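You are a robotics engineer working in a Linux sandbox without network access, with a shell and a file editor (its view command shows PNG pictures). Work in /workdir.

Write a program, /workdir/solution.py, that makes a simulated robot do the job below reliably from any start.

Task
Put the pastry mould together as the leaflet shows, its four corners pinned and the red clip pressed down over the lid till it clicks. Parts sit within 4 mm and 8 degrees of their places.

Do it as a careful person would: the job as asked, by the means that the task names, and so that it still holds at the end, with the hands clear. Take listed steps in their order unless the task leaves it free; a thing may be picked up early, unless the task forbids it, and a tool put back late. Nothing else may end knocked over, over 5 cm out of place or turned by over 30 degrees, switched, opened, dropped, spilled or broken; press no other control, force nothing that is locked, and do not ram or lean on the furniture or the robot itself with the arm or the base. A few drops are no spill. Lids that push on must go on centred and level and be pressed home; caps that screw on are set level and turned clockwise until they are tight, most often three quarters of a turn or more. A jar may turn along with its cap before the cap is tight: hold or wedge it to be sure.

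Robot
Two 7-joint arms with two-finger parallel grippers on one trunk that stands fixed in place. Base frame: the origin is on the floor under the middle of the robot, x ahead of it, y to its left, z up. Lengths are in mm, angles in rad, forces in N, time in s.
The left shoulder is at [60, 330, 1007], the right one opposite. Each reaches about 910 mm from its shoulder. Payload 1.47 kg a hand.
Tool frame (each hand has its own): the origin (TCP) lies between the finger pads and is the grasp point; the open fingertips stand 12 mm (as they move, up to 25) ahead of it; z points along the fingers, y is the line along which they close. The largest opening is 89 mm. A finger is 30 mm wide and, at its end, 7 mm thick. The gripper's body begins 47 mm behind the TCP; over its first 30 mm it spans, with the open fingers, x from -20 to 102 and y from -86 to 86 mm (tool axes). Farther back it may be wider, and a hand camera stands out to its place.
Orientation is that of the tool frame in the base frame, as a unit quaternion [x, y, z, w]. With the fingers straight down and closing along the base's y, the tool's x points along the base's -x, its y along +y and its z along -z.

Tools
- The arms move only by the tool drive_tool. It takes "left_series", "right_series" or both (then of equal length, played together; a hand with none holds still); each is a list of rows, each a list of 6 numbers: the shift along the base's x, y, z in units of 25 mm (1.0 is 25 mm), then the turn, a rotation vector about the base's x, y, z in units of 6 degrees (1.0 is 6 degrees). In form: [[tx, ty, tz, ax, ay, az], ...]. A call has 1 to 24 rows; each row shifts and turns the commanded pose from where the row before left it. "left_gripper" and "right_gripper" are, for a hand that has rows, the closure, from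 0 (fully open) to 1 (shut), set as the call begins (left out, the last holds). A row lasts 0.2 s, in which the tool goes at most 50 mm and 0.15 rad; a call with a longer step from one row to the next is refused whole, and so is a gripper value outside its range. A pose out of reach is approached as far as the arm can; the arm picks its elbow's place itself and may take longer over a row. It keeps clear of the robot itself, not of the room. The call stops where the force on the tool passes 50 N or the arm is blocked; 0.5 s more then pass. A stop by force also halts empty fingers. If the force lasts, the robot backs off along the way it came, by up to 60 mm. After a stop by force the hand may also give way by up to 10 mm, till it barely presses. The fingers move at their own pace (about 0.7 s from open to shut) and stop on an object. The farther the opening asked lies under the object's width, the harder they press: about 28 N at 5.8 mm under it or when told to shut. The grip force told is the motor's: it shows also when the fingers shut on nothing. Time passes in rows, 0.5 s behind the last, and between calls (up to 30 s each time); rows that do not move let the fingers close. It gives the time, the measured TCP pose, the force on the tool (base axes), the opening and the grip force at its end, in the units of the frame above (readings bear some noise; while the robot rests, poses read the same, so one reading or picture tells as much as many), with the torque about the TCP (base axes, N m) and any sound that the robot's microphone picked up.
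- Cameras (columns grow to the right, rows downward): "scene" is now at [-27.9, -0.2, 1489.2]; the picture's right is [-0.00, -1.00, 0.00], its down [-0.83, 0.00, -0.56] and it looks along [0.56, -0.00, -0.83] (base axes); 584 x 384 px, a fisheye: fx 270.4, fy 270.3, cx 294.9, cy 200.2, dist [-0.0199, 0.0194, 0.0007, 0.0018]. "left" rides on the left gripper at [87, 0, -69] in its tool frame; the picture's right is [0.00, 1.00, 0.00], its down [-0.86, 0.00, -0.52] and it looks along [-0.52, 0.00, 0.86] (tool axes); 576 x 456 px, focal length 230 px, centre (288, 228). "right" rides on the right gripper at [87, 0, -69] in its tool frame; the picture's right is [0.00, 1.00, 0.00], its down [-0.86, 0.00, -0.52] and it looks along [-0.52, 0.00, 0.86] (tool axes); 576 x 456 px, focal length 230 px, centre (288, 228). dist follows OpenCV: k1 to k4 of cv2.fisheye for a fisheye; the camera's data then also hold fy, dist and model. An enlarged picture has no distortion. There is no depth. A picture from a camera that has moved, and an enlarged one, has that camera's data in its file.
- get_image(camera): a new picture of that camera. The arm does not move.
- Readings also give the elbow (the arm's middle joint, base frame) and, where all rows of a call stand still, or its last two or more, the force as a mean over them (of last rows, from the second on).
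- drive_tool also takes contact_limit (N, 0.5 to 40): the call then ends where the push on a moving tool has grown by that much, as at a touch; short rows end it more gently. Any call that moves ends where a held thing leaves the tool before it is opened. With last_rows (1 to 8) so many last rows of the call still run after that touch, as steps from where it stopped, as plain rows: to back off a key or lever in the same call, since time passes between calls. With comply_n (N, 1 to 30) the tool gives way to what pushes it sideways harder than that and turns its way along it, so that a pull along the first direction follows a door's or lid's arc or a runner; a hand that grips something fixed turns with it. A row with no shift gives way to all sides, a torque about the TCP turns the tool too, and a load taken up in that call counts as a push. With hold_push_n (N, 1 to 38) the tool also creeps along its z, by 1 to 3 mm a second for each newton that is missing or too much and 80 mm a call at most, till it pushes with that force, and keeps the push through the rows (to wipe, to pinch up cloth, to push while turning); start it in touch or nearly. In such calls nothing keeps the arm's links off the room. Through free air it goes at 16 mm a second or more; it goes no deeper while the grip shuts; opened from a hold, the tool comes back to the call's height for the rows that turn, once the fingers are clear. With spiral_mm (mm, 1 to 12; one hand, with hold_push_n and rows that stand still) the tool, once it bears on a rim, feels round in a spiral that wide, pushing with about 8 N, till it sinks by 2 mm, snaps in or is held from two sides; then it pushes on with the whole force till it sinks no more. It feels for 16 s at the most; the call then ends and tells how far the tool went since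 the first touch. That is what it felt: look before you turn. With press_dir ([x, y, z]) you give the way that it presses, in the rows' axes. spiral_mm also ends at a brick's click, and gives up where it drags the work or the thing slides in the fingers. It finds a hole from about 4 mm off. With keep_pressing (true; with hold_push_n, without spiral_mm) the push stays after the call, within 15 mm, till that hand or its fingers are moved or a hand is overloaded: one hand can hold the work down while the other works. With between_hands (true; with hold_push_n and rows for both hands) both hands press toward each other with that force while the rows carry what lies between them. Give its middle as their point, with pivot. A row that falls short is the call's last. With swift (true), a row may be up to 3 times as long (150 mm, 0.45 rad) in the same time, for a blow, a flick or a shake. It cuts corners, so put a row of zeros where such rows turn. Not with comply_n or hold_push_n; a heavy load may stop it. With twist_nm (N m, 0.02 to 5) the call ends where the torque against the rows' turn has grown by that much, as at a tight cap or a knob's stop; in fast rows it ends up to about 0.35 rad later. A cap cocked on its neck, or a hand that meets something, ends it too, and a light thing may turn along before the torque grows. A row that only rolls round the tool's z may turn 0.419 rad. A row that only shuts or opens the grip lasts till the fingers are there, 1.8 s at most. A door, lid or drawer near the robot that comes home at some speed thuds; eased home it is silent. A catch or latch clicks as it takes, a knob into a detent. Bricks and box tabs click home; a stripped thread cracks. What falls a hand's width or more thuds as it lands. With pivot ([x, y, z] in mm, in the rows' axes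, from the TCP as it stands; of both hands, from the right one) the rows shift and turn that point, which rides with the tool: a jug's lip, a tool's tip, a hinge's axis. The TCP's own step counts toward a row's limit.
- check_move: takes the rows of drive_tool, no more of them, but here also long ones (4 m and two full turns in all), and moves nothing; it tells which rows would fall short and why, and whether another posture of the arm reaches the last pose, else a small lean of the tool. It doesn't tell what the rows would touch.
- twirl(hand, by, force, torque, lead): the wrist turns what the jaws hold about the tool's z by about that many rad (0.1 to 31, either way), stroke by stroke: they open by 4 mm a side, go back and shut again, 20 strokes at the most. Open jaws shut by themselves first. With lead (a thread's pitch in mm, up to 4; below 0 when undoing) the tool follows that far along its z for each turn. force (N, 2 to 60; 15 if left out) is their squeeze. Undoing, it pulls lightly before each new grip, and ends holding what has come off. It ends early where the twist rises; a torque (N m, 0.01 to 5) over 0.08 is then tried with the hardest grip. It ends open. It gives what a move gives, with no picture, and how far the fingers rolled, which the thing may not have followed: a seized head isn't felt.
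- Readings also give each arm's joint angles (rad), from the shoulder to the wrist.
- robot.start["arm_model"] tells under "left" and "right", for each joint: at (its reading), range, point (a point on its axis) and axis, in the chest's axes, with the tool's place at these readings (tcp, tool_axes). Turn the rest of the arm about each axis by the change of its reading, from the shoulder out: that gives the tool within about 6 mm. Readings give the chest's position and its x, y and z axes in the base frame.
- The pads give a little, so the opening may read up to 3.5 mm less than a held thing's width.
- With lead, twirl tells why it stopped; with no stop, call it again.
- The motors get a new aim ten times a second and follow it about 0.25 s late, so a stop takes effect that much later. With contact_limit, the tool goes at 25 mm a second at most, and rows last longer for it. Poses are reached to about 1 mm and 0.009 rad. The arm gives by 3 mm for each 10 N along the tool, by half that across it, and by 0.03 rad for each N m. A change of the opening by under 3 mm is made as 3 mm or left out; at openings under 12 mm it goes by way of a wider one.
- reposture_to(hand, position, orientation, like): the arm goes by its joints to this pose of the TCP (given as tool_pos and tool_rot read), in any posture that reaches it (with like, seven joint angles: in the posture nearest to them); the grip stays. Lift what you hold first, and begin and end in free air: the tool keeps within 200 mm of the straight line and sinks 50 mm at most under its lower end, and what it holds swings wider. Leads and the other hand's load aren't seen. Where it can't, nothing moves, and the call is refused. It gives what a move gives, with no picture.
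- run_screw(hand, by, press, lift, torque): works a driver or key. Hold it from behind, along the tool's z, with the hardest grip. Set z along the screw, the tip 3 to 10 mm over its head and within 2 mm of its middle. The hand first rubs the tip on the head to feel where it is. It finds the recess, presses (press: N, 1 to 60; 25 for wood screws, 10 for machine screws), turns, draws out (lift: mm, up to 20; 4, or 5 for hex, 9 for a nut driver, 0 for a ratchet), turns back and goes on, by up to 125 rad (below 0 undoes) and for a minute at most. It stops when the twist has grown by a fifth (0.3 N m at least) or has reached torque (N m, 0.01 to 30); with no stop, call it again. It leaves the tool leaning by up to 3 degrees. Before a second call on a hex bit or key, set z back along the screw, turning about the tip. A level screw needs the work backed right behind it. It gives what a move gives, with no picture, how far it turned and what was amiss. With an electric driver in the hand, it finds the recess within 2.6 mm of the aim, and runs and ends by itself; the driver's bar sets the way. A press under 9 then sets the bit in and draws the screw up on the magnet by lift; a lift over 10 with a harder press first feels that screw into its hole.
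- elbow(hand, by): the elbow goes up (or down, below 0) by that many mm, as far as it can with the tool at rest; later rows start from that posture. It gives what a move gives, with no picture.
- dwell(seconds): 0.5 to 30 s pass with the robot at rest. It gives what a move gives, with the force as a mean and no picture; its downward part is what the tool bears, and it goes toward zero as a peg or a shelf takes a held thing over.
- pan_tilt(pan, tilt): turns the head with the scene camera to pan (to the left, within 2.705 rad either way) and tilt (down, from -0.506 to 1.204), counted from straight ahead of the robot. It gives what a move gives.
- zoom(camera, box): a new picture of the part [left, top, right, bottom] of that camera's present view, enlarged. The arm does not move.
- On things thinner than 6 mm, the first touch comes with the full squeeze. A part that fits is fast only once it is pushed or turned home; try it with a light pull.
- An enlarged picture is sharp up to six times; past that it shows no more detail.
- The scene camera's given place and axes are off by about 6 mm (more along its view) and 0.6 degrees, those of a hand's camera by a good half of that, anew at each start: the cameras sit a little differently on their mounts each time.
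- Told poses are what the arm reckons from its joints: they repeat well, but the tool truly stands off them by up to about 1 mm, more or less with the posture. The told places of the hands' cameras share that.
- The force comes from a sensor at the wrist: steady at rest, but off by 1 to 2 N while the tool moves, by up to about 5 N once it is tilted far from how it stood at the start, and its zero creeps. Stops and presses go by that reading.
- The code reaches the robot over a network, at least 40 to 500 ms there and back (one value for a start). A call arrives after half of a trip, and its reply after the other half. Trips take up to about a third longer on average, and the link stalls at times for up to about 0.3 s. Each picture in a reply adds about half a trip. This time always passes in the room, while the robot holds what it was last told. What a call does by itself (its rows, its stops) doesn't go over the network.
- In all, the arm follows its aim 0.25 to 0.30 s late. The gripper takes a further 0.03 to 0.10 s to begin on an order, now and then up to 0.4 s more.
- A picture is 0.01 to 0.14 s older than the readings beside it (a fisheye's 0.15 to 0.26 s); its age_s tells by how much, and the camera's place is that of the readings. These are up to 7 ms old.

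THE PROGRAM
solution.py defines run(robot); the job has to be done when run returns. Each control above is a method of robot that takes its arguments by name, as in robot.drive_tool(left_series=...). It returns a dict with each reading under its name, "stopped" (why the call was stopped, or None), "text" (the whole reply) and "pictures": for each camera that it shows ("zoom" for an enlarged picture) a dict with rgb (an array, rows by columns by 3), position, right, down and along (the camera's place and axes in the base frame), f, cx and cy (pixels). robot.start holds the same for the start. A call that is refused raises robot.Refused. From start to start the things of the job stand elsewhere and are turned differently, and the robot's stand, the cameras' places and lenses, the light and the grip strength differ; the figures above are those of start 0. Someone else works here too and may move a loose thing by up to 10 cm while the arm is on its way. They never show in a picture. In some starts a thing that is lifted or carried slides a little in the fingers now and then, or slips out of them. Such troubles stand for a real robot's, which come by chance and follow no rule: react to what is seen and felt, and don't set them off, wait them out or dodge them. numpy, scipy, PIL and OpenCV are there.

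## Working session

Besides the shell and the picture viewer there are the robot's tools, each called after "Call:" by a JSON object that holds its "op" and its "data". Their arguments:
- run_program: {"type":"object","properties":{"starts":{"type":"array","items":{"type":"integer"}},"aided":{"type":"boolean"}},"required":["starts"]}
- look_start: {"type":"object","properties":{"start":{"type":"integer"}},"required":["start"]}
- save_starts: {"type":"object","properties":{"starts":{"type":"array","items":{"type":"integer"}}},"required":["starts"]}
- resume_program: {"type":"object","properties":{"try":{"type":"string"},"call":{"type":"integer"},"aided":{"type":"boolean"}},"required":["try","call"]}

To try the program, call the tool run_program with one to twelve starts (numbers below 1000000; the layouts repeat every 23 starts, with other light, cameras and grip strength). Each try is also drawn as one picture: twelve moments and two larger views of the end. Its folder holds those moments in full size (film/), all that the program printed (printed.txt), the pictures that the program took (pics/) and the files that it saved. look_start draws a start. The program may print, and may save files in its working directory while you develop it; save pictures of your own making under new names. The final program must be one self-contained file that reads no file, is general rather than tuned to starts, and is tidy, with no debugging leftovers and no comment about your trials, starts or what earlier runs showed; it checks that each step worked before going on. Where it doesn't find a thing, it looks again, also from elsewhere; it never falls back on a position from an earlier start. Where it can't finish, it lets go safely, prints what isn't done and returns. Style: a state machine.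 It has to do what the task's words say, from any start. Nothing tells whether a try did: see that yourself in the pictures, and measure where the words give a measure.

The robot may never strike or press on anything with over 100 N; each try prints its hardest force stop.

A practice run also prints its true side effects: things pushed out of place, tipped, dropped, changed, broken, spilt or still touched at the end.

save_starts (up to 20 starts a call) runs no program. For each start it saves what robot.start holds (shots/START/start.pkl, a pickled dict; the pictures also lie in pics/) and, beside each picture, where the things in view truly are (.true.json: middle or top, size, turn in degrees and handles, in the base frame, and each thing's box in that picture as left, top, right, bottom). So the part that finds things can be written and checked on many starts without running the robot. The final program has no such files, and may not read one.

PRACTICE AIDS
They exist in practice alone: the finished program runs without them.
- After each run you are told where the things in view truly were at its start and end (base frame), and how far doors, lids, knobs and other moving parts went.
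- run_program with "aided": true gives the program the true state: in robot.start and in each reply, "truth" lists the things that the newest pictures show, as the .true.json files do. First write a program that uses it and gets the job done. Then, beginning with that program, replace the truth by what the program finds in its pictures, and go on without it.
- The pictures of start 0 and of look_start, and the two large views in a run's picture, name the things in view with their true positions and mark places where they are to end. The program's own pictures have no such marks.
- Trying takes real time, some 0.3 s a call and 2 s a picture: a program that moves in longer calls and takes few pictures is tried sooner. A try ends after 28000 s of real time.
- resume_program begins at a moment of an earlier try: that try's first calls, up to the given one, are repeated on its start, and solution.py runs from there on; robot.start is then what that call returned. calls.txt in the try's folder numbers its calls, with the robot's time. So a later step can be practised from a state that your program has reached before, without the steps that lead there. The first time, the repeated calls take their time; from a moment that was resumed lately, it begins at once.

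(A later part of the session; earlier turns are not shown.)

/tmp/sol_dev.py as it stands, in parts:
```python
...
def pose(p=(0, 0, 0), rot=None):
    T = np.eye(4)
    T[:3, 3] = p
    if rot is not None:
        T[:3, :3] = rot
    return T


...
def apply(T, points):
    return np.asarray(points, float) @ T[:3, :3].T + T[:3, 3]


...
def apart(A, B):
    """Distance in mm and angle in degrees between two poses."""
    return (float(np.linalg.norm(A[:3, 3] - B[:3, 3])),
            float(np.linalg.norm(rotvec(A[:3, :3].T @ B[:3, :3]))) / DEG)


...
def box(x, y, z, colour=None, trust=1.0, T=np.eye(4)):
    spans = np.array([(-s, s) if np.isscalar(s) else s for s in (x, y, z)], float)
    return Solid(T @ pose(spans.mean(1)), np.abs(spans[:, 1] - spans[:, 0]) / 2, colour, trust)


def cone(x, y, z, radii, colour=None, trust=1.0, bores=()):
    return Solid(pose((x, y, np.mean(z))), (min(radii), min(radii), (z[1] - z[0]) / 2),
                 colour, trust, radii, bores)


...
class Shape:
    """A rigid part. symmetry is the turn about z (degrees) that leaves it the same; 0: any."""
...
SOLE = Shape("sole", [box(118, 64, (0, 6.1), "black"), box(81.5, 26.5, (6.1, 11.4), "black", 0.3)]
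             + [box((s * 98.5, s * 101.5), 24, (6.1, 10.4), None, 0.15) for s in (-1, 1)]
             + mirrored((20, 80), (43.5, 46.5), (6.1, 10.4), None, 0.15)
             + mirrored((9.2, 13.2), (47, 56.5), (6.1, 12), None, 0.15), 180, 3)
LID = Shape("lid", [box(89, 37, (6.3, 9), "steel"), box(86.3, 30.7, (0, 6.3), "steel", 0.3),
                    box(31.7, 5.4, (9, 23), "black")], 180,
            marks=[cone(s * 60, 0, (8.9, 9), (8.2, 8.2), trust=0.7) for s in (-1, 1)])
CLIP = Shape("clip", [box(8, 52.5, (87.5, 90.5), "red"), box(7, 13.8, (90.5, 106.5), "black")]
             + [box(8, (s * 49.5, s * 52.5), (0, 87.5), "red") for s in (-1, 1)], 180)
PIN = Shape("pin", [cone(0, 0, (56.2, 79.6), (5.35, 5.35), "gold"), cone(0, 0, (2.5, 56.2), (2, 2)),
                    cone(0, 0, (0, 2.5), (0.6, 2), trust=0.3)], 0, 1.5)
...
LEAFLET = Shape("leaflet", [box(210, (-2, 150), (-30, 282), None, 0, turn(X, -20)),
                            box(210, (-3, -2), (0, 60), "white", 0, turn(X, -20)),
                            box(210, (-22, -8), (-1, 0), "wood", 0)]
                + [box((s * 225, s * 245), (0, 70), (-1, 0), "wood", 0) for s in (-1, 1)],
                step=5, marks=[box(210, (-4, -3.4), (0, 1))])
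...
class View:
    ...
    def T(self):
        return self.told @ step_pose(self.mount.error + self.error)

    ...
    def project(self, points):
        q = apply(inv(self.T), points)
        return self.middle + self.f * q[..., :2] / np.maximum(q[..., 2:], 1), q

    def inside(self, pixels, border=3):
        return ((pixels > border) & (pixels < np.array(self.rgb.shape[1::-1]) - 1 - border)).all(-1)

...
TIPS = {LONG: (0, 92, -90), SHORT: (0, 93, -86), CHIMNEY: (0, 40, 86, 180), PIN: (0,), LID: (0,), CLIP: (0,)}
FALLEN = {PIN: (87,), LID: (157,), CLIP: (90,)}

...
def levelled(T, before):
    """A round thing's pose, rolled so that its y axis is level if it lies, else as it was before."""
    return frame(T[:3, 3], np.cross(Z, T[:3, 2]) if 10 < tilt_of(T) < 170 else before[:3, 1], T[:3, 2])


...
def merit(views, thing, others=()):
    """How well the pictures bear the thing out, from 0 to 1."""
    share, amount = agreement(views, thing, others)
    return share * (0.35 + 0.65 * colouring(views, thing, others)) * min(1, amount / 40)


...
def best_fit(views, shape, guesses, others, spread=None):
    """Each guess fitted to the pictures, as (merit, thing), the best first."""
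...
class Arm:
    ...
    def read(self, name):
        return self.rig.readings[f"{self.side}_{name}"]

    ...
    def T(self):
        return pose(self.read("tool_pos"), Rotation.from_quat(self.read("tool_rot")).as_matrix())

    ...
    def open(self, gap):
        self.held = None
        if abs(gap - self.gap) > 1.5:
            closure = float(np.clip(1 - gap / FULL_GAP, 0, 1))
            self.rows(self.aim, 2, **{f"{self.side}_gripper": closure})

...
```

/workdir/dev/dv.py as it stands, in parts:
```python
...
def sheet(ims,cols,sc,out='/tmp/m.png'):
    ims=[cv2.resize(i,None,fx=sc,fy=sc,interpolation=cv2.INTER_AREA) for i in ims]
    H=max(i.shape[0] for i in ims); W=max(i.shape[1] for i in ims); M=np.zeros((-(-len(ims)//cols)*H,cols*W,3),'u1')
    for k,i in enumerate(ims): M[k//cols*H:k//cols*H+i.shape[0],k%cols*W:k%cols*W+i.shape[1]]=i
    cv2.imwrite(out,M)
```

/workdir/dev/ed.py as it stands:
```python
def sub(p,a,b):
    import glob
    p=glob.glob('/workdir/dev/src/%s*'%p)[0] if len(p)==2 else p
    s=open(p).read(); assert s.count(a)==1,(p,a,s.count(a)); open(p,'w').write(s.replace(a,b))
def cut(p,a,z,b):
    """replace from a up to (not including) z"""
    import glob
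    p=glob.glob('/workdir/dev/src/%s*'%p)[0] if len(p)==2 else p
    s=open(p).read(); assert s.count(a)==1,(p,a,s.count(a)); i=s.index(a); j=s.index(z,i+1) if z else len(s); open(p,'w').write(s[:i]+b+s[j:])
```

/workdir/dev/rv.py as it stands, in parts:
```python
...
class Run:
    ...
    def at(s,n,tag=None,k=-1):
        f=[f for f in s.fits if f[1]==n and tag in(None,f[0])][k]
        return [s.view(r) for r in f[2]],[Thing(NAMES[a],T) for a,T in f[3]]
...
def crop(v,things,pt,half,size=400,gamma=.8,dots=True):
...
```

View /tmp/m.png

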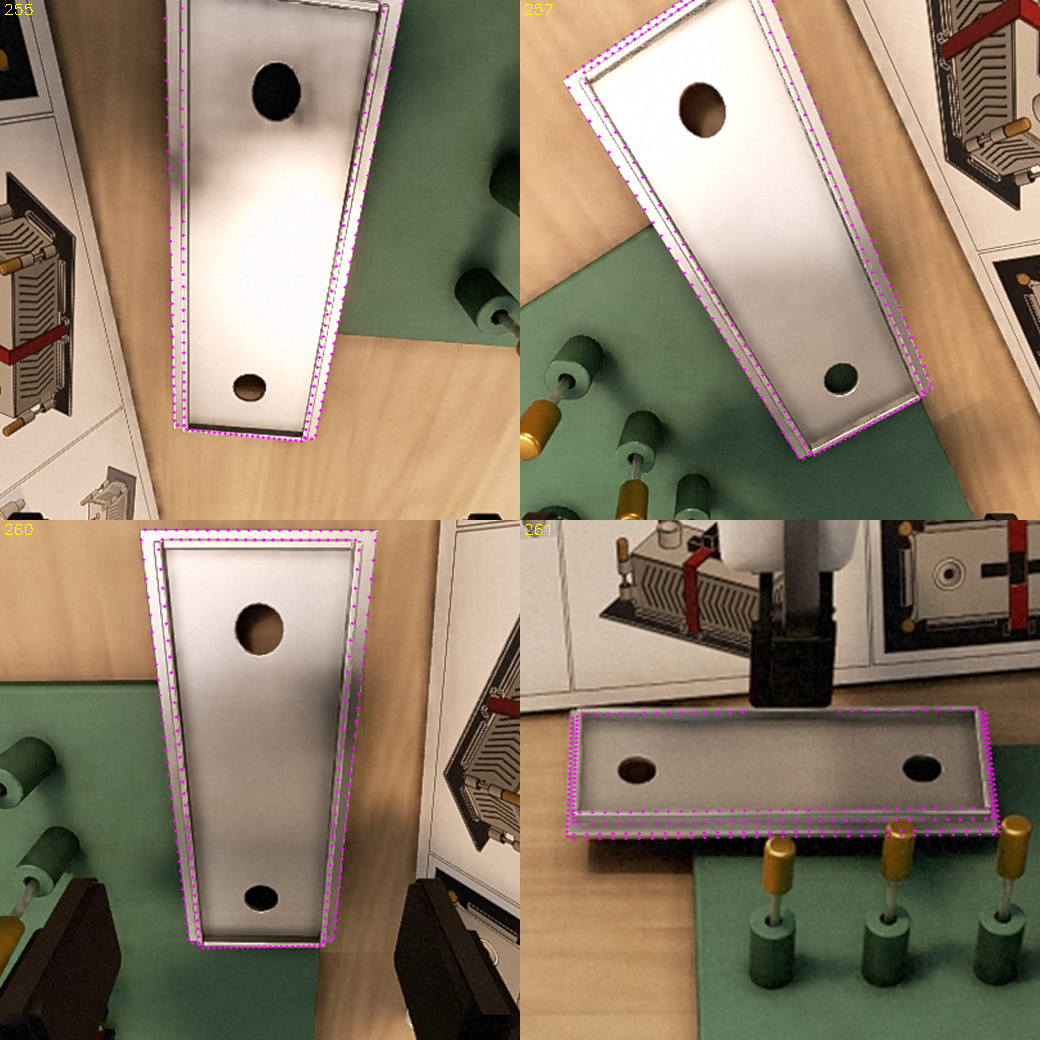

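```bash
cd /workdir; grep "plan\|forced drop\|found long\|misfit\|hand_over\|thud" runs/022_start1005/log.txt | sed 's/  */ /g' | cut -c1-130; echo;  grep "plan long\|forced drop long\|found long\|misfit\|hand_over" runs/022_start1003/log.txt | sed 's/  */ /g' | cut -c1-130 | head -22
```

```text
 found long wall [616.5 368.1 787.1] yaw 88.2 tilt 0.0 0.65
 found long wall [736.4 259.9 787. ] yaw 96.9 tilt 0.1 0.62
 plan sole [605.4 76.8 746. ] yaw 92.7 tilt 0.0 left w 53 gap 66 skew 0 feel True lean 0 cost 0.0 aside False 0.1s
 plan long wall [616.5 368.1 787.1] yaw 88.2 tilt 0.0 left w 3 gap 25 skew 0 feel False lean 0 cost 0.0 aside False 0.3s
 ** forced drop long wall [480.9 32.7 885.5] yaw -66.7 tilt 0.1
 #96 167s drive l n2 [428.5, 33.9, 920.3] F [0.0, 0.3, 0.0] gap 16.8 | heard: thud
 found long wall [526. 50.3 749.5] yaw -77.3 tilt 90.0 0.68
 plan long wall [736.4 259.9 787. ] yaw 96.9 tilt 0.1 left w 3 gap 25 skew 0 feel False lean 0 cost 0.1 aside False 0.8s
 ** forced drop long wall [598.5 66.5 898.1] yaw -6.7 tilt 0.3
 #121 206s drive l n2 [557.8, 34.5, 933.1] F [-0.5, 0.5, -0.2] gap 16.8 | heard: thud
 found long wall [594. 65.9 782.5] yaw -8.7 tilt 5.5 0.62
 plan long wall [594. 65.9 782.5] yaw -8.7 tilt 5.5 left w 3 gap 25 skew 0 feel False lean 5 cost 0.6 aside False 1.1s
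 misfit [0.1 0.2 0.1] 0.24868833266445933 OK m 0.75
 plan long wall [522.7 50.4 749.9] yaw -76.4 tilt 95.2 left w 3 gap 15 skew 0 feel True lean 5 cost 4.3 aside False 1.0s
== hand_over #173 long wall
 ** forced drop long wall [487.7 118.2 993. ] yaw 99.6 tilt 76.6
 #177 290s drive l n2 [557.0, 94.8, 1011.7] F [0.1, 1.4, 0.3] gap 16.8 | heard: thud
 found long wall [584.4 145.2 748.2] yaw 128.0 tilt 92.1 0.54
 plan long wall [584.4 145.2 748.2] yaw 128.0 tilt 92.1 left w 3 gap 15 skew 0 feel True lean 2 cost 4.3 aside False 0.9s
== hand_over #204 long wall
 ** forced drop long wall [ 432.4 306.8 1033.8] yaw 169.8 tilt 90.1
 #207 340s drive l n2 [384.3, 299.4, 1057.1] F [0.1, 0.7, 0.0] gap 16.8 | heard: thud

 found long wall [629.3 270.2 787.1] yaw 92.3 tilt 0.1 0.65
 found long wall [711.2 272.8 787. ] yaw -109.3 tilt 0.0 0.62
 plan long wall [629.3 270.2 787.1] yaw 92.3 tilt 0.1 left w 3 gap 25 skew 0 feel False lean 0 cost 0.0 aside False 0.3s
 ** forced drop long wall [496.1 33.3 886.8] yaw -52.7 tilt 0.2
 found long wall [486.2 41.2 778.6] yaw -58.3 tilt 4.7 0.70
 plan long wall [486.2 41.2 778.6] yaw -58.3 tilt 4.7 left w 3 gap 25 skew 0 feel False lean 5 cost 0.4 aside False 0.3s
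 ** forced drop long wall [441.2 38.6 881.3] yaw -78.7 tilt 1.7
 found long wall [498. 49.7 748.4] yaw -77.6 tilt 105.8 0.68
 plan long wall [711.2 272.8 787. ] yaw -109.3 tilt 0.0 left w 3 gap 25 skew 0 feel False lean 0 cost 0.1 aside False 1.1s
 misfit [-0.3 0.2 -0.3] 0.43142566950814015 OK m 0.75
 plan long wall [498. 49.7 748.4] yaw -77.6 tilt 105.8 left w 3 gap 15 skew 0 feel True lean 16 cost 4.6 aside False 1.2s
 plan long wall [493. 46.9 749.3] yaw -79.4 tilt 90.0 left w 17.2 gap 31.2 skew 0 feel False lean 0 cost 11.0 aside False 1.9s
== hand_over #202 long wall
 ** forced drop long wall [400.6 26. 878.8] yaw -7.4 tilt 96.6
 found long wall [401.7 28.6 764. ] yaw -6.8 tilt 97.2 0.71
 found long wall [458.9 39. 751.8] yaw -97.1 tilt 96.0 0.68
 plan long wall [401.7 28.6 764. ] yaw -6.8 tilt 97.2 left w 3 gap 15 skew 0 feel True lean 11 cost 4.8 aside False 2.0s
== hand_over #234 long wall
 plan long wall [458.9 39. 751.8] yaw -97.1 tilt 96.0 left w 3 gap 15 skew 0 feel True lean 6 cost 4.3 aside False 1.0s
== hand_over #293 long wall
 misfit [ 0. -1.2 0.1] 0.21459637164116444 OK m 0.75
 plan long wall [ 381.4 -261.6 774.8] yaw -90.0 tilt 0.1 left w 3 gap 25 skew 0 feel False lean 0 cost 0.0 aside False 0.3s
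```

```bash
cd /workdir; grep -n "==\|confirm pin\|found\|lost\|WRONG\|TROUBLE\|plan" runs/022_start2001/log.txt | sed 's/  */ /g' | awk -F: '$1>395' | grep -v "recover\|carry\|grasp\|approach\|clear way\|pin \[ *66[45]" | cut -d: -f2- | cut -c1-135 | head -96
```

```text
== release #369 pin
== choose #373 pin
== insert #382 pin
!! TROUBLE the pin slipped (forced)
== seek #386 pin
 confirm pin [553.7 -3.7 884.4] yaw 62.6 tilt 0.5 moved 0.0 0.0 0.04 False
 confirm pin [522.6 -58.9 758.5] yaw 88.7 tilt 102.0 moved 0.0 0.0 0.06 False
 found pin [510.4 14.1 743.5] yaw -141.5 tilt 87.0 0.57
 found pin [558. -92.6 743.5] yaw -148.8 tilt 87.0 0.59
 lost pin [553.7 -3.7 884.4] yaw 62.6 tilt 0.5
 lost pin [522.6 -58.9 758.5] yaw 88.7 tilt 102.0
== choose #398 pin
 plan pin [558. -92.6 743.5] yaw -148.8 tilt 87.0 left w 11 gap 31 skew 0 feel False lean 42 cost 5.4 aside False 0.6s
 confirm pin [555.9 -92.8 743.6] yaw -149.5 tilt 87.0 moved 1.9 0.7 0.72 True
== insert #414 pin
!! TROUBLE the pin slipped (forced)
== seek #418 pin
 confirm pin [517.2 7.8 743.6] yaw -151.9 tilt 87.0 moved 16.4 10.4 0.56 True
 confirm pin [574.6 38. 917.9] yaw 170.3 tilt 77.8 moved 0.0 0.0 0.03 False
 found pin [450.8 41.5 747.2] yaw -77.5 tilt 74.8 0.32
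 lost pin [574.6 38. 917.9] yaw 170.3 tilt 77.8
 ** WRONG corner pin [448.0, 42.0, 748.0] 9.0 93 <> pin [450.8 41.5 747.2] yaw -77.5 tilt 74.8
== choose #428 pin
 plan pin [450.8 41.5 747.2] yaw -77.5 tilt 74.8 right w 11 gap 31 skew 0 feel False lean 39 cost 5.1 aside False 0.6s
 confirm pin [448. 40.8 743.6] yaw -78.1 tilt 87.0 moved 5.5 12.2 0.67 True
== choose #438 pin
== insert #448 pin
== release #467 pin
== choose #471 pin
 plan pin [517.2 7.8 743.6] yaw -151.9 tilt 87.0 left w 4 gap 20 skew 0 feel True lean 3 cost 5.5 aside False 3.7s
 confirm pin [516.9 7.3 743.7] yaw -152.6 tilt 87.0 moved 0.9 0.7 0.65 True
== hand_over #487 pin
!! TROUBLE the pin slipped (forced)
== seek #491 pin
 confirm pin [581.8 -0.9 908.8] yaw 65.7 tilt 54.7 moved 0.0 0.0 0.06 False
 confirm pin [449. 41. 748.7] yaw 101.4 tilt 92.6 moved 9.0 5.6 0.54 True
 found pin [425.1 -58.4 779. ] yaw -0.0 tilt 0.0 0.26
 lost pin [581.8 -0.9 908.8] yaw 65.7 tilt 54.7
 ** WRONG corner pin [555.0, -63.0, 746.0] -24.0 90 <> pin [425.1 -58.4 779. ] yaw -0.0 tilt 0.0
== choose #501 pin
 plan pin [449. 41. 748.7] yaw 101.4 tilt 92.6 left w 4 gap 20 skew 0 feel True lean 30 cost 6.1 aside False 3.8s
 confirm pin [447.1 41.4 748.8] yaw 100.2 tilt 94.4 moved 1.8 2.2 0.79 True
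!! TROUBLE the left hand did not close rightly on the pin
== seek #520 pin
 confirm pin [447.4 41. 746.3] yaw 100.4 tilt 95.1 moved 2.1 0.8 0.63 True
 confirm pin [425.1 -58.4 779. ] yaw -0.0 tilt 0.0 moved 0.0 0.0 0.19 False
 found pin [421.9 135.8 779. ] yaw 0.0 tilt 0.0 0.49
 lost pin [425.1 -58.4 779. ] yaw -0.0 tilt 0.0
 ** WRONG corner pin [555.0, -63.0, 746.0] -24.0 90 <> pin [423. -58.1 796.1] yaw -179.7 tilt 1.9
== choose #531 pin
!! TROUBLE no hand can take the pin
== seek #531 pin
 confirm pin [447.5 40.8 746.8] yaw 100.2 tilt 95.3 moved 0.8 0.3 0.66 True
 confirm pin [421.9 135.8 779. ] yaw 0.0 tilt 0.0 moved 0.0 0.0 0.17 False
 found pin [553.7 -64.4 743.5] yaw 64.2 tilt 87.0 0.48
 lost pin [421.9 135.8 779. ] yaw 0.0 tilt 0.0
== choose #540 pin
 plan pin [447.5 40.8 746.8] yaw 100.2 tilt 95.3 left w 4 gap 20 skew 0 feel True lean 30 cost 6.1 aside False 0.8s
 confirm pin [446.9 41.3 748.3] yaw 100.4 tilt 94.1 moved 1.1 1.2 0.79 True
!! TROUBLE the left hand did not close rightly on the pin
== seek #557 pin
 confirm pin [446.6 39.9 744. ] yaw 97.0 tilt 123.2 moved 16.7 29.3 0.3 0.3 0.26 True
 confirm pin [553.7 -64.1 743.6] yaw 64.1 tilt 87.0 moved 0.4 0.1 0.48 True
 ** WRONG corner pin [451.0, 42.0, 748.0] 15.0 93 <> pin [446.6 39.9 744. ] yaw 97.0 tilt 123.2
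== choose #568 pin
 plan pin [553.7 -64.1 743.6] yaw 64.1 tilt 87.0 left w 11 gap 31 skew 0 feel False lean 42 cost 5.3 aside False 1.6s
 confirm pin [553.4 -64.5 743.6] yaw 65.2 tilt 87.0 moved 0.8 1.1 0.65 True
== insert #582 pin
!! TROUBLE the pin slipped (forced)
== seek #587 pin
== seek #587 pin
== seek #587 pin
== seek #587 pin
== seek #587 pin
== seek #587 pin
== seek #587 pin
== seek #587 pin
== seek #587 pin
== seek #587 pin
== seek #587 pin
== seek #587 pin
== seek #587 pin
== seek #587 pin
== seek #587 pin
== seek #587 pin
== seek #587 pin
== seek #587 pin
== seek #587 pin
== seek #587 pin
== seek #587 pin
== seek #587 pin
== seek #587 pin
== seek #587 pin
== seek #587 pin
== seek #587 pin
== seek #587 pin
```

```bash
cd /workdir; cat > /tmp/a.py <<'E'
exec(open('dev/dv.py').read()); exec(open('dev/rv.py').read())
ims=[]
for run,pt,half,k in (('022_start2004',(478,-57,746),90,-9),('022_start2001',(450,42,748),80,-2),('022_start3003',(356,-130,753),130,-1),('022_start3004',(547,-260,802),130,-1)):
    r=Run(run); ns=[f[1] for f in r.fits if f[0]=='stock']; vs,ths=r.at(ns[k],'stock'); print(run,ns[k],len(vs))
    vs=[v for v in vs if v.inside(v.project(np.array(pt,float))[0],40)]
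    for v in (vs[1:5] if len(vs)<7 else vs[:4]):
        v.mount.error=v.fitted; ims.append(crop(v,[t for t in ths if t.shape in (PIN,LID)],pt,half,330))
    while len(ims)%4: ims.append(ims[-1]*0)
sheet(ims,4,1)
E
python3 /tmp/a.py
```

```text
022_start2004 543 5
022_start2001 540 5
022_start3003 653 5
022_start3004 445 13
```

View /tmp/m.png

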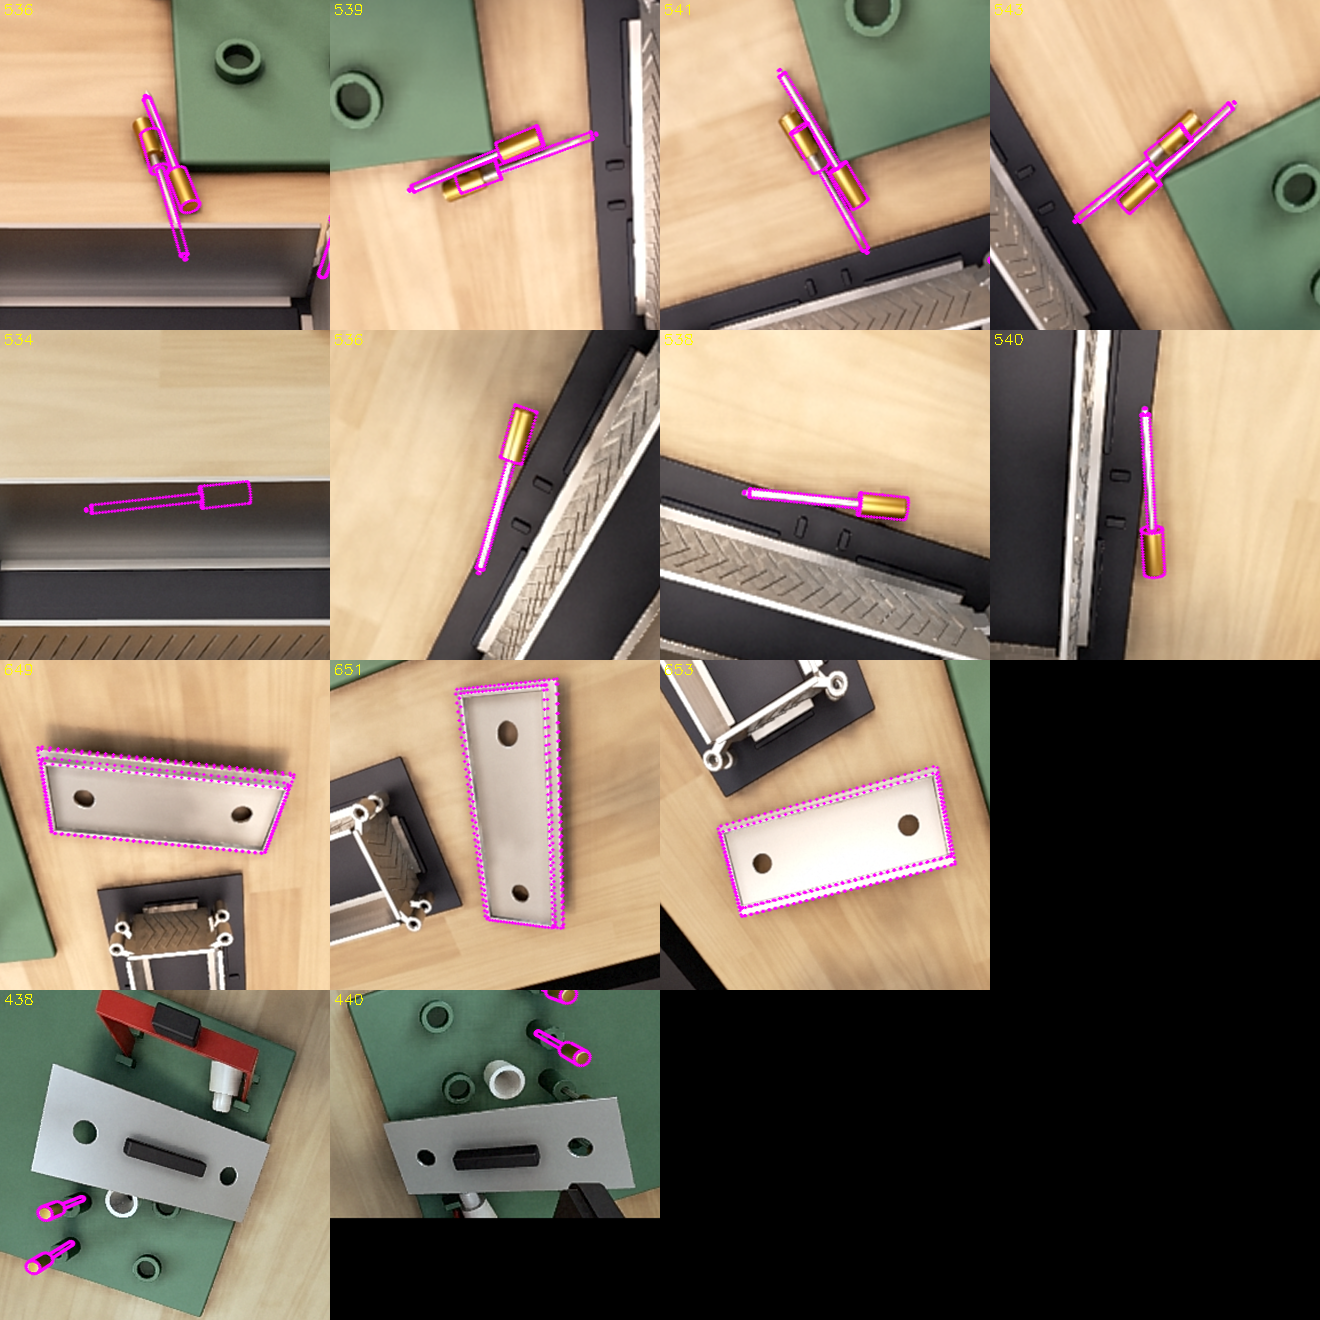

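```bash
cd /workdir; python3 -c "
import importlib
for m in 'mujoco pybullet numba torch skimage trimesh'.split():
    print(m, bool(importlib.util.find_spec(m)) if hasattr(importlib,'util') else '')
" 2>&1; python3 -c "import importlib.util as u; print([(m,bool(u.find_spec(m))) for m in 'mujoco pybullet numba torch skimage trimesh'.split()])"; which gcc cc g++ clang; python3 -V; cat dev/cover.py; cat dev/ed.py; grep -h -B1 -A1 "== carry.*lid\|== carry.*clip\|== carry.*chimney\|== carry.*pin" runs/020_start54/log.txt | cut -c1-130 | grep -A1 drive | grep -v "^--" | head -24; grep -h "gap" runs/020_start54/log.txt | awk '{print $NF}' | sort -n | uniq -c | sort -k1 -n -r | head -20 | tr '\n' ' '
```

```text
mujoco 
pybullet 
numba 
torch 
skimage 
trimesh 
[('mujoco', True), ('pybullet', False), ('numba', False), ('torch', False), ('skimage', False), ('trimesh', False)]
Python 3.13.15
# planner coverage: cover.py shape tip n [layout]
exec(open('/workdir/dev/det.py').read().split("if __name__")[0])
NAMES={s.name:s for s in (SOLE,LONG,SHORT,PIN,LID,CHIMNEY,CLIP,WALL_BOARD,LID_BOARD,LEAFLET)}
def scene(L,moved=True):
    job=Job(Fake(L)); things,low,inside=pickle.load(open('/workdir/data/scene%d.pkl'%L,'rb'))
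    job.rig.things=[Thing(NAMES[n],T) for n,T in things]; job.worktop=job.rig.worktop=Worktop.__new__(Worktop); job.worktop.low,job.worktop.inside=low,inside
    for t in job.rig.things:
        if not t.shape.symmetry: t.T=levelled(t.T,np.eye(4))
    for a in job.rig.arms:
        job.rig.readings.update({a.side+'_tool_pos':a.home[:3,3],a.side+'_tool_rot':Rotation.from_matrix(a.home[:3,:3]).as_quat(),a.side+'_joint angles':a.chain.postures([a.home])[0][0]}); a.aim=a.T
    if moved:
        job.sole.T=job.free_spots(job.sole,turn(Z,90),30)[0]; job.places=leaflet_steps(job.sole)
    return job
def upto(job,shape,k):
    """seat everything before the k-th place of this shape"""
    place=[p for p in job.places if p.shape is shape][k]
    for p in job.places[:job.places.index(place)]:
        p.part=[t for t in job.loose if t.shape is p.shape][0]; p.part.T=p.goal(job.sole)
    return place,[t for t in job.loose if t.shape is shape][0]
def scatter(job,th,tip,rnd):
    s=job.sole.centre
    while True:
        T=pose((rnd.uniform(s[0]-90,720),rnd.uniform(*((s[1]-150,520) if th.shape in(LONG,SHORT) else (-380,s[1]+180))),740))@turn(Z,rnd.uniform(0,360))@resting(th.shape,tip)
        boards=[b for b in job.rig.things if b.shape in BASES[1:]]
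        for up in(0,12):
            P=apply(shifted(T,up*Z),th.shape.skin)
            if job.worktop.inset(P).min()>0 and distances(P+.5*Z,job.without(th)).min()>.4 and distances(P+Z,[t for t in job.without(th) if t not in boards]).min()>1 and(not up or (distances(P*(1,1,0)+745*Z,boards)<0).mean()>.8):
                th.T=shifted(T,up*Z)
                if not th.shape.symmetry: th.T=levelled(th.T,np.eye(4))
                return
def tell(job,ok):
    if not ok: return 'FAIL'
    p=job.pick; d=job.planner.place(p.arm,job.part,inv(p.grip.T),p.grip.width,job.goals)
    return ('aside' if job.is_aside else 'goal')+('' if d else '+pass')+' w%d%s'%(p.grip.width,'f'*p.grip.feel)
def why(job,th,goals):
    from collections import Counter
    pl=job.planner; c=Counter(); best={}
    for p in pl.picks(th):
        tool=p.tool(th); g=p.grip; key='%s w%d lean%d'%(p.arm.side[0],g.width,round(lean_of(tool),-1))
        if pl.opening(p,th,1.2) is None:
            T=backed(tool,3.5*g.feel); h=hand_shape(round(g.gaps[-1])); P=[apply(backed(T,d),h.skin) for d in(0,12,30,70)]+[apply(tool,hand_shape(round(g.width)).skin)]
            l=[(min((distances(q,[t])-h.margin).min() for q in P[:4])-1.2*(t.shape not in BASES and t is not th),t.shape.name if t is not th else 'self') for t in job.rig.things]+[(min((q[:,2]-740-h.margin).min() for q in P[:4]),'table')]
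            d,n=min(l); r=n if d<0 else 'closed/skew'
            best[key,r]=max(best.get((key,r),-99),round(d,1))
        else: r='OK' if pl.place(p.arm,th,inv(g.T),g.width,goals) else 'OKpass' if pl.meeting(p.arm,th,inv(g.T),g.width,goals) else 'no onward'
        c[key,r]+=1
    for k,v in c.items(): print('  ',*k,v,best.get(k,''))
if __name__=='__main__':
    from collections import Counter
    N=int(sys.argv[1])
    for a in sys.argv[2:]:
        name,tip=a.split(':'); shape=globals()[name]; rnd=np.random.default_rng(1); c=Counter(); t0=time.time(); bad=[]
        for k in range(N):
            job=scene((6,9,13,8)[k%4]); n=len([p for p in job.places if p.shape is shape]); place,th=upto(job,shape,rnd.integers(n)); scatter(job,th,float(tip),rnd)
            r=tell(job,job.plan([th],[place.goal(job.sole)])); c[r]+=1
            if r=='FAIL':
                o=min(job.without(th),key=lambda t:distances(th.skin+2*Z,[t],99).min()+20*(t.shape in BASES[1:] and th.skin[:,2].min()>748))
                bad.append('%d(%d,%d %s %.0f)'%(k,*th.centre[:2],o.shape.name,distances(th.skin+2*Z,[o],99).min()))
        print(a,dict(c),'%.1fs'%((time.time()-t0)/N),*bad,flush=True)
def sub(p,a,b):
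    import glob
    p=glob.glob('/workdir/dev/src/%s*'%p)[0] if len(p)==2 else p
    s=open(p).read(); assert s.count(a)==1,(p,a,s.count(a)); open(p,'w').write(s.replace(a,b))
def cut(p,a,z,b):
    """replace from a up to (not including) z"""
    import glob
    p=glob.glob('/workdir/dev/src/%s*'%p)[0] if len(p)==2 else p
    s=open(p).read(); assert s.count(a)==1,(p,a,s.count(a)); i=s.index(a); j=s.index(z,i+1) if z else len(s); open(p,'w').write(s[:i]+b+s[j:])
     #260 397s drive r n9 {'contact_limit': 8} [664.4, -197.9, 883.6] F [0.0, 0.2, -0.4] gap 11.6 
== carry #260 pin
     #291 447s drive r n9 {'contact_limit': 8} [664.7, -243.0, 883.1] F [-0.1, 0.0, -0.4] gap 11.6 
== carry #291 pin
     #320 496s drive r n9 {'contact_limit': 8} [664.1, -288.7, 882.4] F [-0.3, 0.2, -0.3] gap 11.6 
== carry #320 pin
     #351 546s drive r n9 {'contact_limit': 8} [664.9, -334.2, 882.7] F [-0.3, -0.2, -0.4] gap 11.6 
== carry #351 pin
     #383 597s drive r n9 {'contact_limit': 8} [745.9, -326.1, 832.8] F [-0.2, -0.2, -1.2] gap 12.0 
== carry #383 lid
     #407 639s drive r n9 {'contact_limit': 8} [604.5, -381.2, 913.7] F [-0.2, -0.2, -0.7] gap 28.0 
== carry #407 clip
     #440 697s drive r n9 {'contact_limit': 8} [650.1, -160.0, 830.9] F [-0.2, -0.2, -0.3] gap 26.0 
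== carry #440 chimney
     #470 746s drive r n9 {'contact_limit': 8} [721.0, -156.6, 829.9] F [-0.1, 0.0, -0.1] gap 26.5 
== carry #470 chimney
     50 11.6      41 2.8      38 88.8      20 24.8      19 14.0      16 TOUCH      15 31.2      12 28.0      10 65.9      10 26.0       8 26.5       8 22.0       8 12.0       6 82.0       6 47.2       6 46.3       6 33.2       6 30.8       6 3.2       5 88.3 which: no gcc in (/usr/local/sbin:/usr/local/bin:/usr/sbin:/usr/bin:/sbin:/bin)
which: no cc in (/usr/local/sbin:/usr/local/bin:/usr/sbin:/usr/bin:/sbin:/bin)
which: no g++ in (/usr/local/sbin:/usr/local/bin:/usr/sbin:/usr/bin:/sbin:/bin)
which: no clang in (/usr/local/sbin:/usr/local/bin:/usr/sbin:/usr/bin:/sbin:/bin)
```

```bash
cd /workdir
cat > dev/phys.py <<'E'
# exec after sources: my own drop model (offline only)
import mujoco
_MASS={'sole':.95,'long wall':.1,'short wall':.036,'lid':.1,'clip':.04,'pin':.02,'chimney':.015}
def _geoms(shape,free):
    out=[]; vol=[np.prod(s.half)*(8 if s.radii is None else 6.28)*(.15 if s.colour=='black' and shape is not SOLE else 1) for s in shape.solids]
    for s,v in zip(shape.solids,vol):
        if shape is LEAFLET and s.colour: continue
        q=Rotation.from_matrix(s.T[:3,:3]).as_quat()[[3,0,1,2]]
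        size=s.half if s.radii is None else (np.mean(s.radii),s.half[2])
        out.append('<geom type="%s" size="%s" pos="%s" quat="%s" %s/>'%('box' if s.radii is None else 'cylinder',' '.join('%g'%(x/1e3) for x in size),' '.join('%g'%(x/1e3) for x in s.T[:3,3]),' '.join(map(str,q)),'mass="%g"'%(_MASS[shape.name]*v/sum(vol)) if free else ''))
    return ''.join(out)
def fall(things,free,vel=(0,0,0),omega=(0,0,0),secs=2.5,table=740):
    """free[0] gets the velocity; poses of the free things are updated"""
    b=''
    for th in list(free)+[t for t in things if t not in free and hasattr(t.shape,'name')]:
        q=Rotation.from_matrix(th.T[:3,:3]).as_quat()[[3,0,1,2]]
        b+='<body pos="%s" quat="%s">%s%s</body>'%(' '.join('%g'%(x/1e3) for x in th.T[:3,3]-(0,0,table)),' '.join(map(str,q)),'<freejoint/>' if th in free else '',_geoms(th.shape,th in free))
    m=mujoco.MjModel.from_xml_string('<mujoco><option timestep="0.001" cone="elliptic"/><default><geom friction="0.5 0.002 0.00012" condim="6" solref="0.004 0.7"/></default><worldbody><geom type="plane" size="2 2 .1"/>%s</worldbody></mujoco>'%b)
    d=mujoco.MjData(m); d.qvel[:3]=np.array(vel)/1e3; d.qvel[3:6]=omega
    mujoco.mj_step(m,d,int(secs*1000))
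    for k,th in enumerate(free):
        p=d.qpos[7*k:7*k+7]; T=pose(p[:3]*1e3+(0,0,table),Rotation.from_quat(p[[4,5,6,3]]).as_matrix())
        th.T=T if th.shape.symmetry else levelled(T,np.eye(4))
E
cat > /tmp/e.py <<'E'
exec(open('dev/ed.py').read())
cut('20','LID = Shape("lid"','CLIP = Shape(','''LID = Shape("lid", [box(89, 37, (6.3, 9), "steel"), box(31.7, 5.4, (9, 23), "black")]
            + [box(86.5, (s * 29.5, s * 31.7), (0, 6.3), None, 0.3) for s in (-1, 1)]
            + [box((s * 84.3, s * 86.5), 29.5, (0, 6.3), None, 0.3) for s in (-1, 1)], 180,
            marks=[cone(s * 60, 0, (6.3, 9), (8.2, 8.2), trust=0.7) for s in (-1, 1)])
''')
sub('40','FALLEN = {PIN: (87,)','FALLEN = {PIN: (90,)')
E
python3 /tmp/e.py; cat > /tmp/a.py <<'E'
exec(open('dev/dv.py').read()); exec(open('dev/rv.py').read())
ims=[]
for run,n,tag in (('022_start3000',261,'confirm'),('022_start3003',653,'stock'),('020_start54',None,None)):
    r=Run(run)
    if n is None:
        n=[f[1] for f in r.fits if f[0]=='confirm' and 370<f[1]<384][0]; tag='confirm'
    vs,ths=r.at(n,tag); lid=[t for t in ths if t.shape is LID][0]; o=[t for t in ths if t is not lid]
    print(merit(vs,lid,o)); w,t=best_fit(vs,LID,[lid.T],o)[0]; print(w,apart(t.T,lid.T))
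    for v in vs[-3:-1]:
        ims.append(crop(v,[t],apply(t.T,(70,0,5)),45,400))
sheet(ims,3,1)
E
python3 /tmp/a.py
```

```text
0.6892064792866747
0.696035697246687 (0.6416281094719515, 2.1155658925254324)
0.6432868140738505
0.681922151908171 (0.388811993438012, 1.687864505619263)
0.5109206687025312
0.59324287617096 (1.102252249312383, 0.5596504886740848)
```

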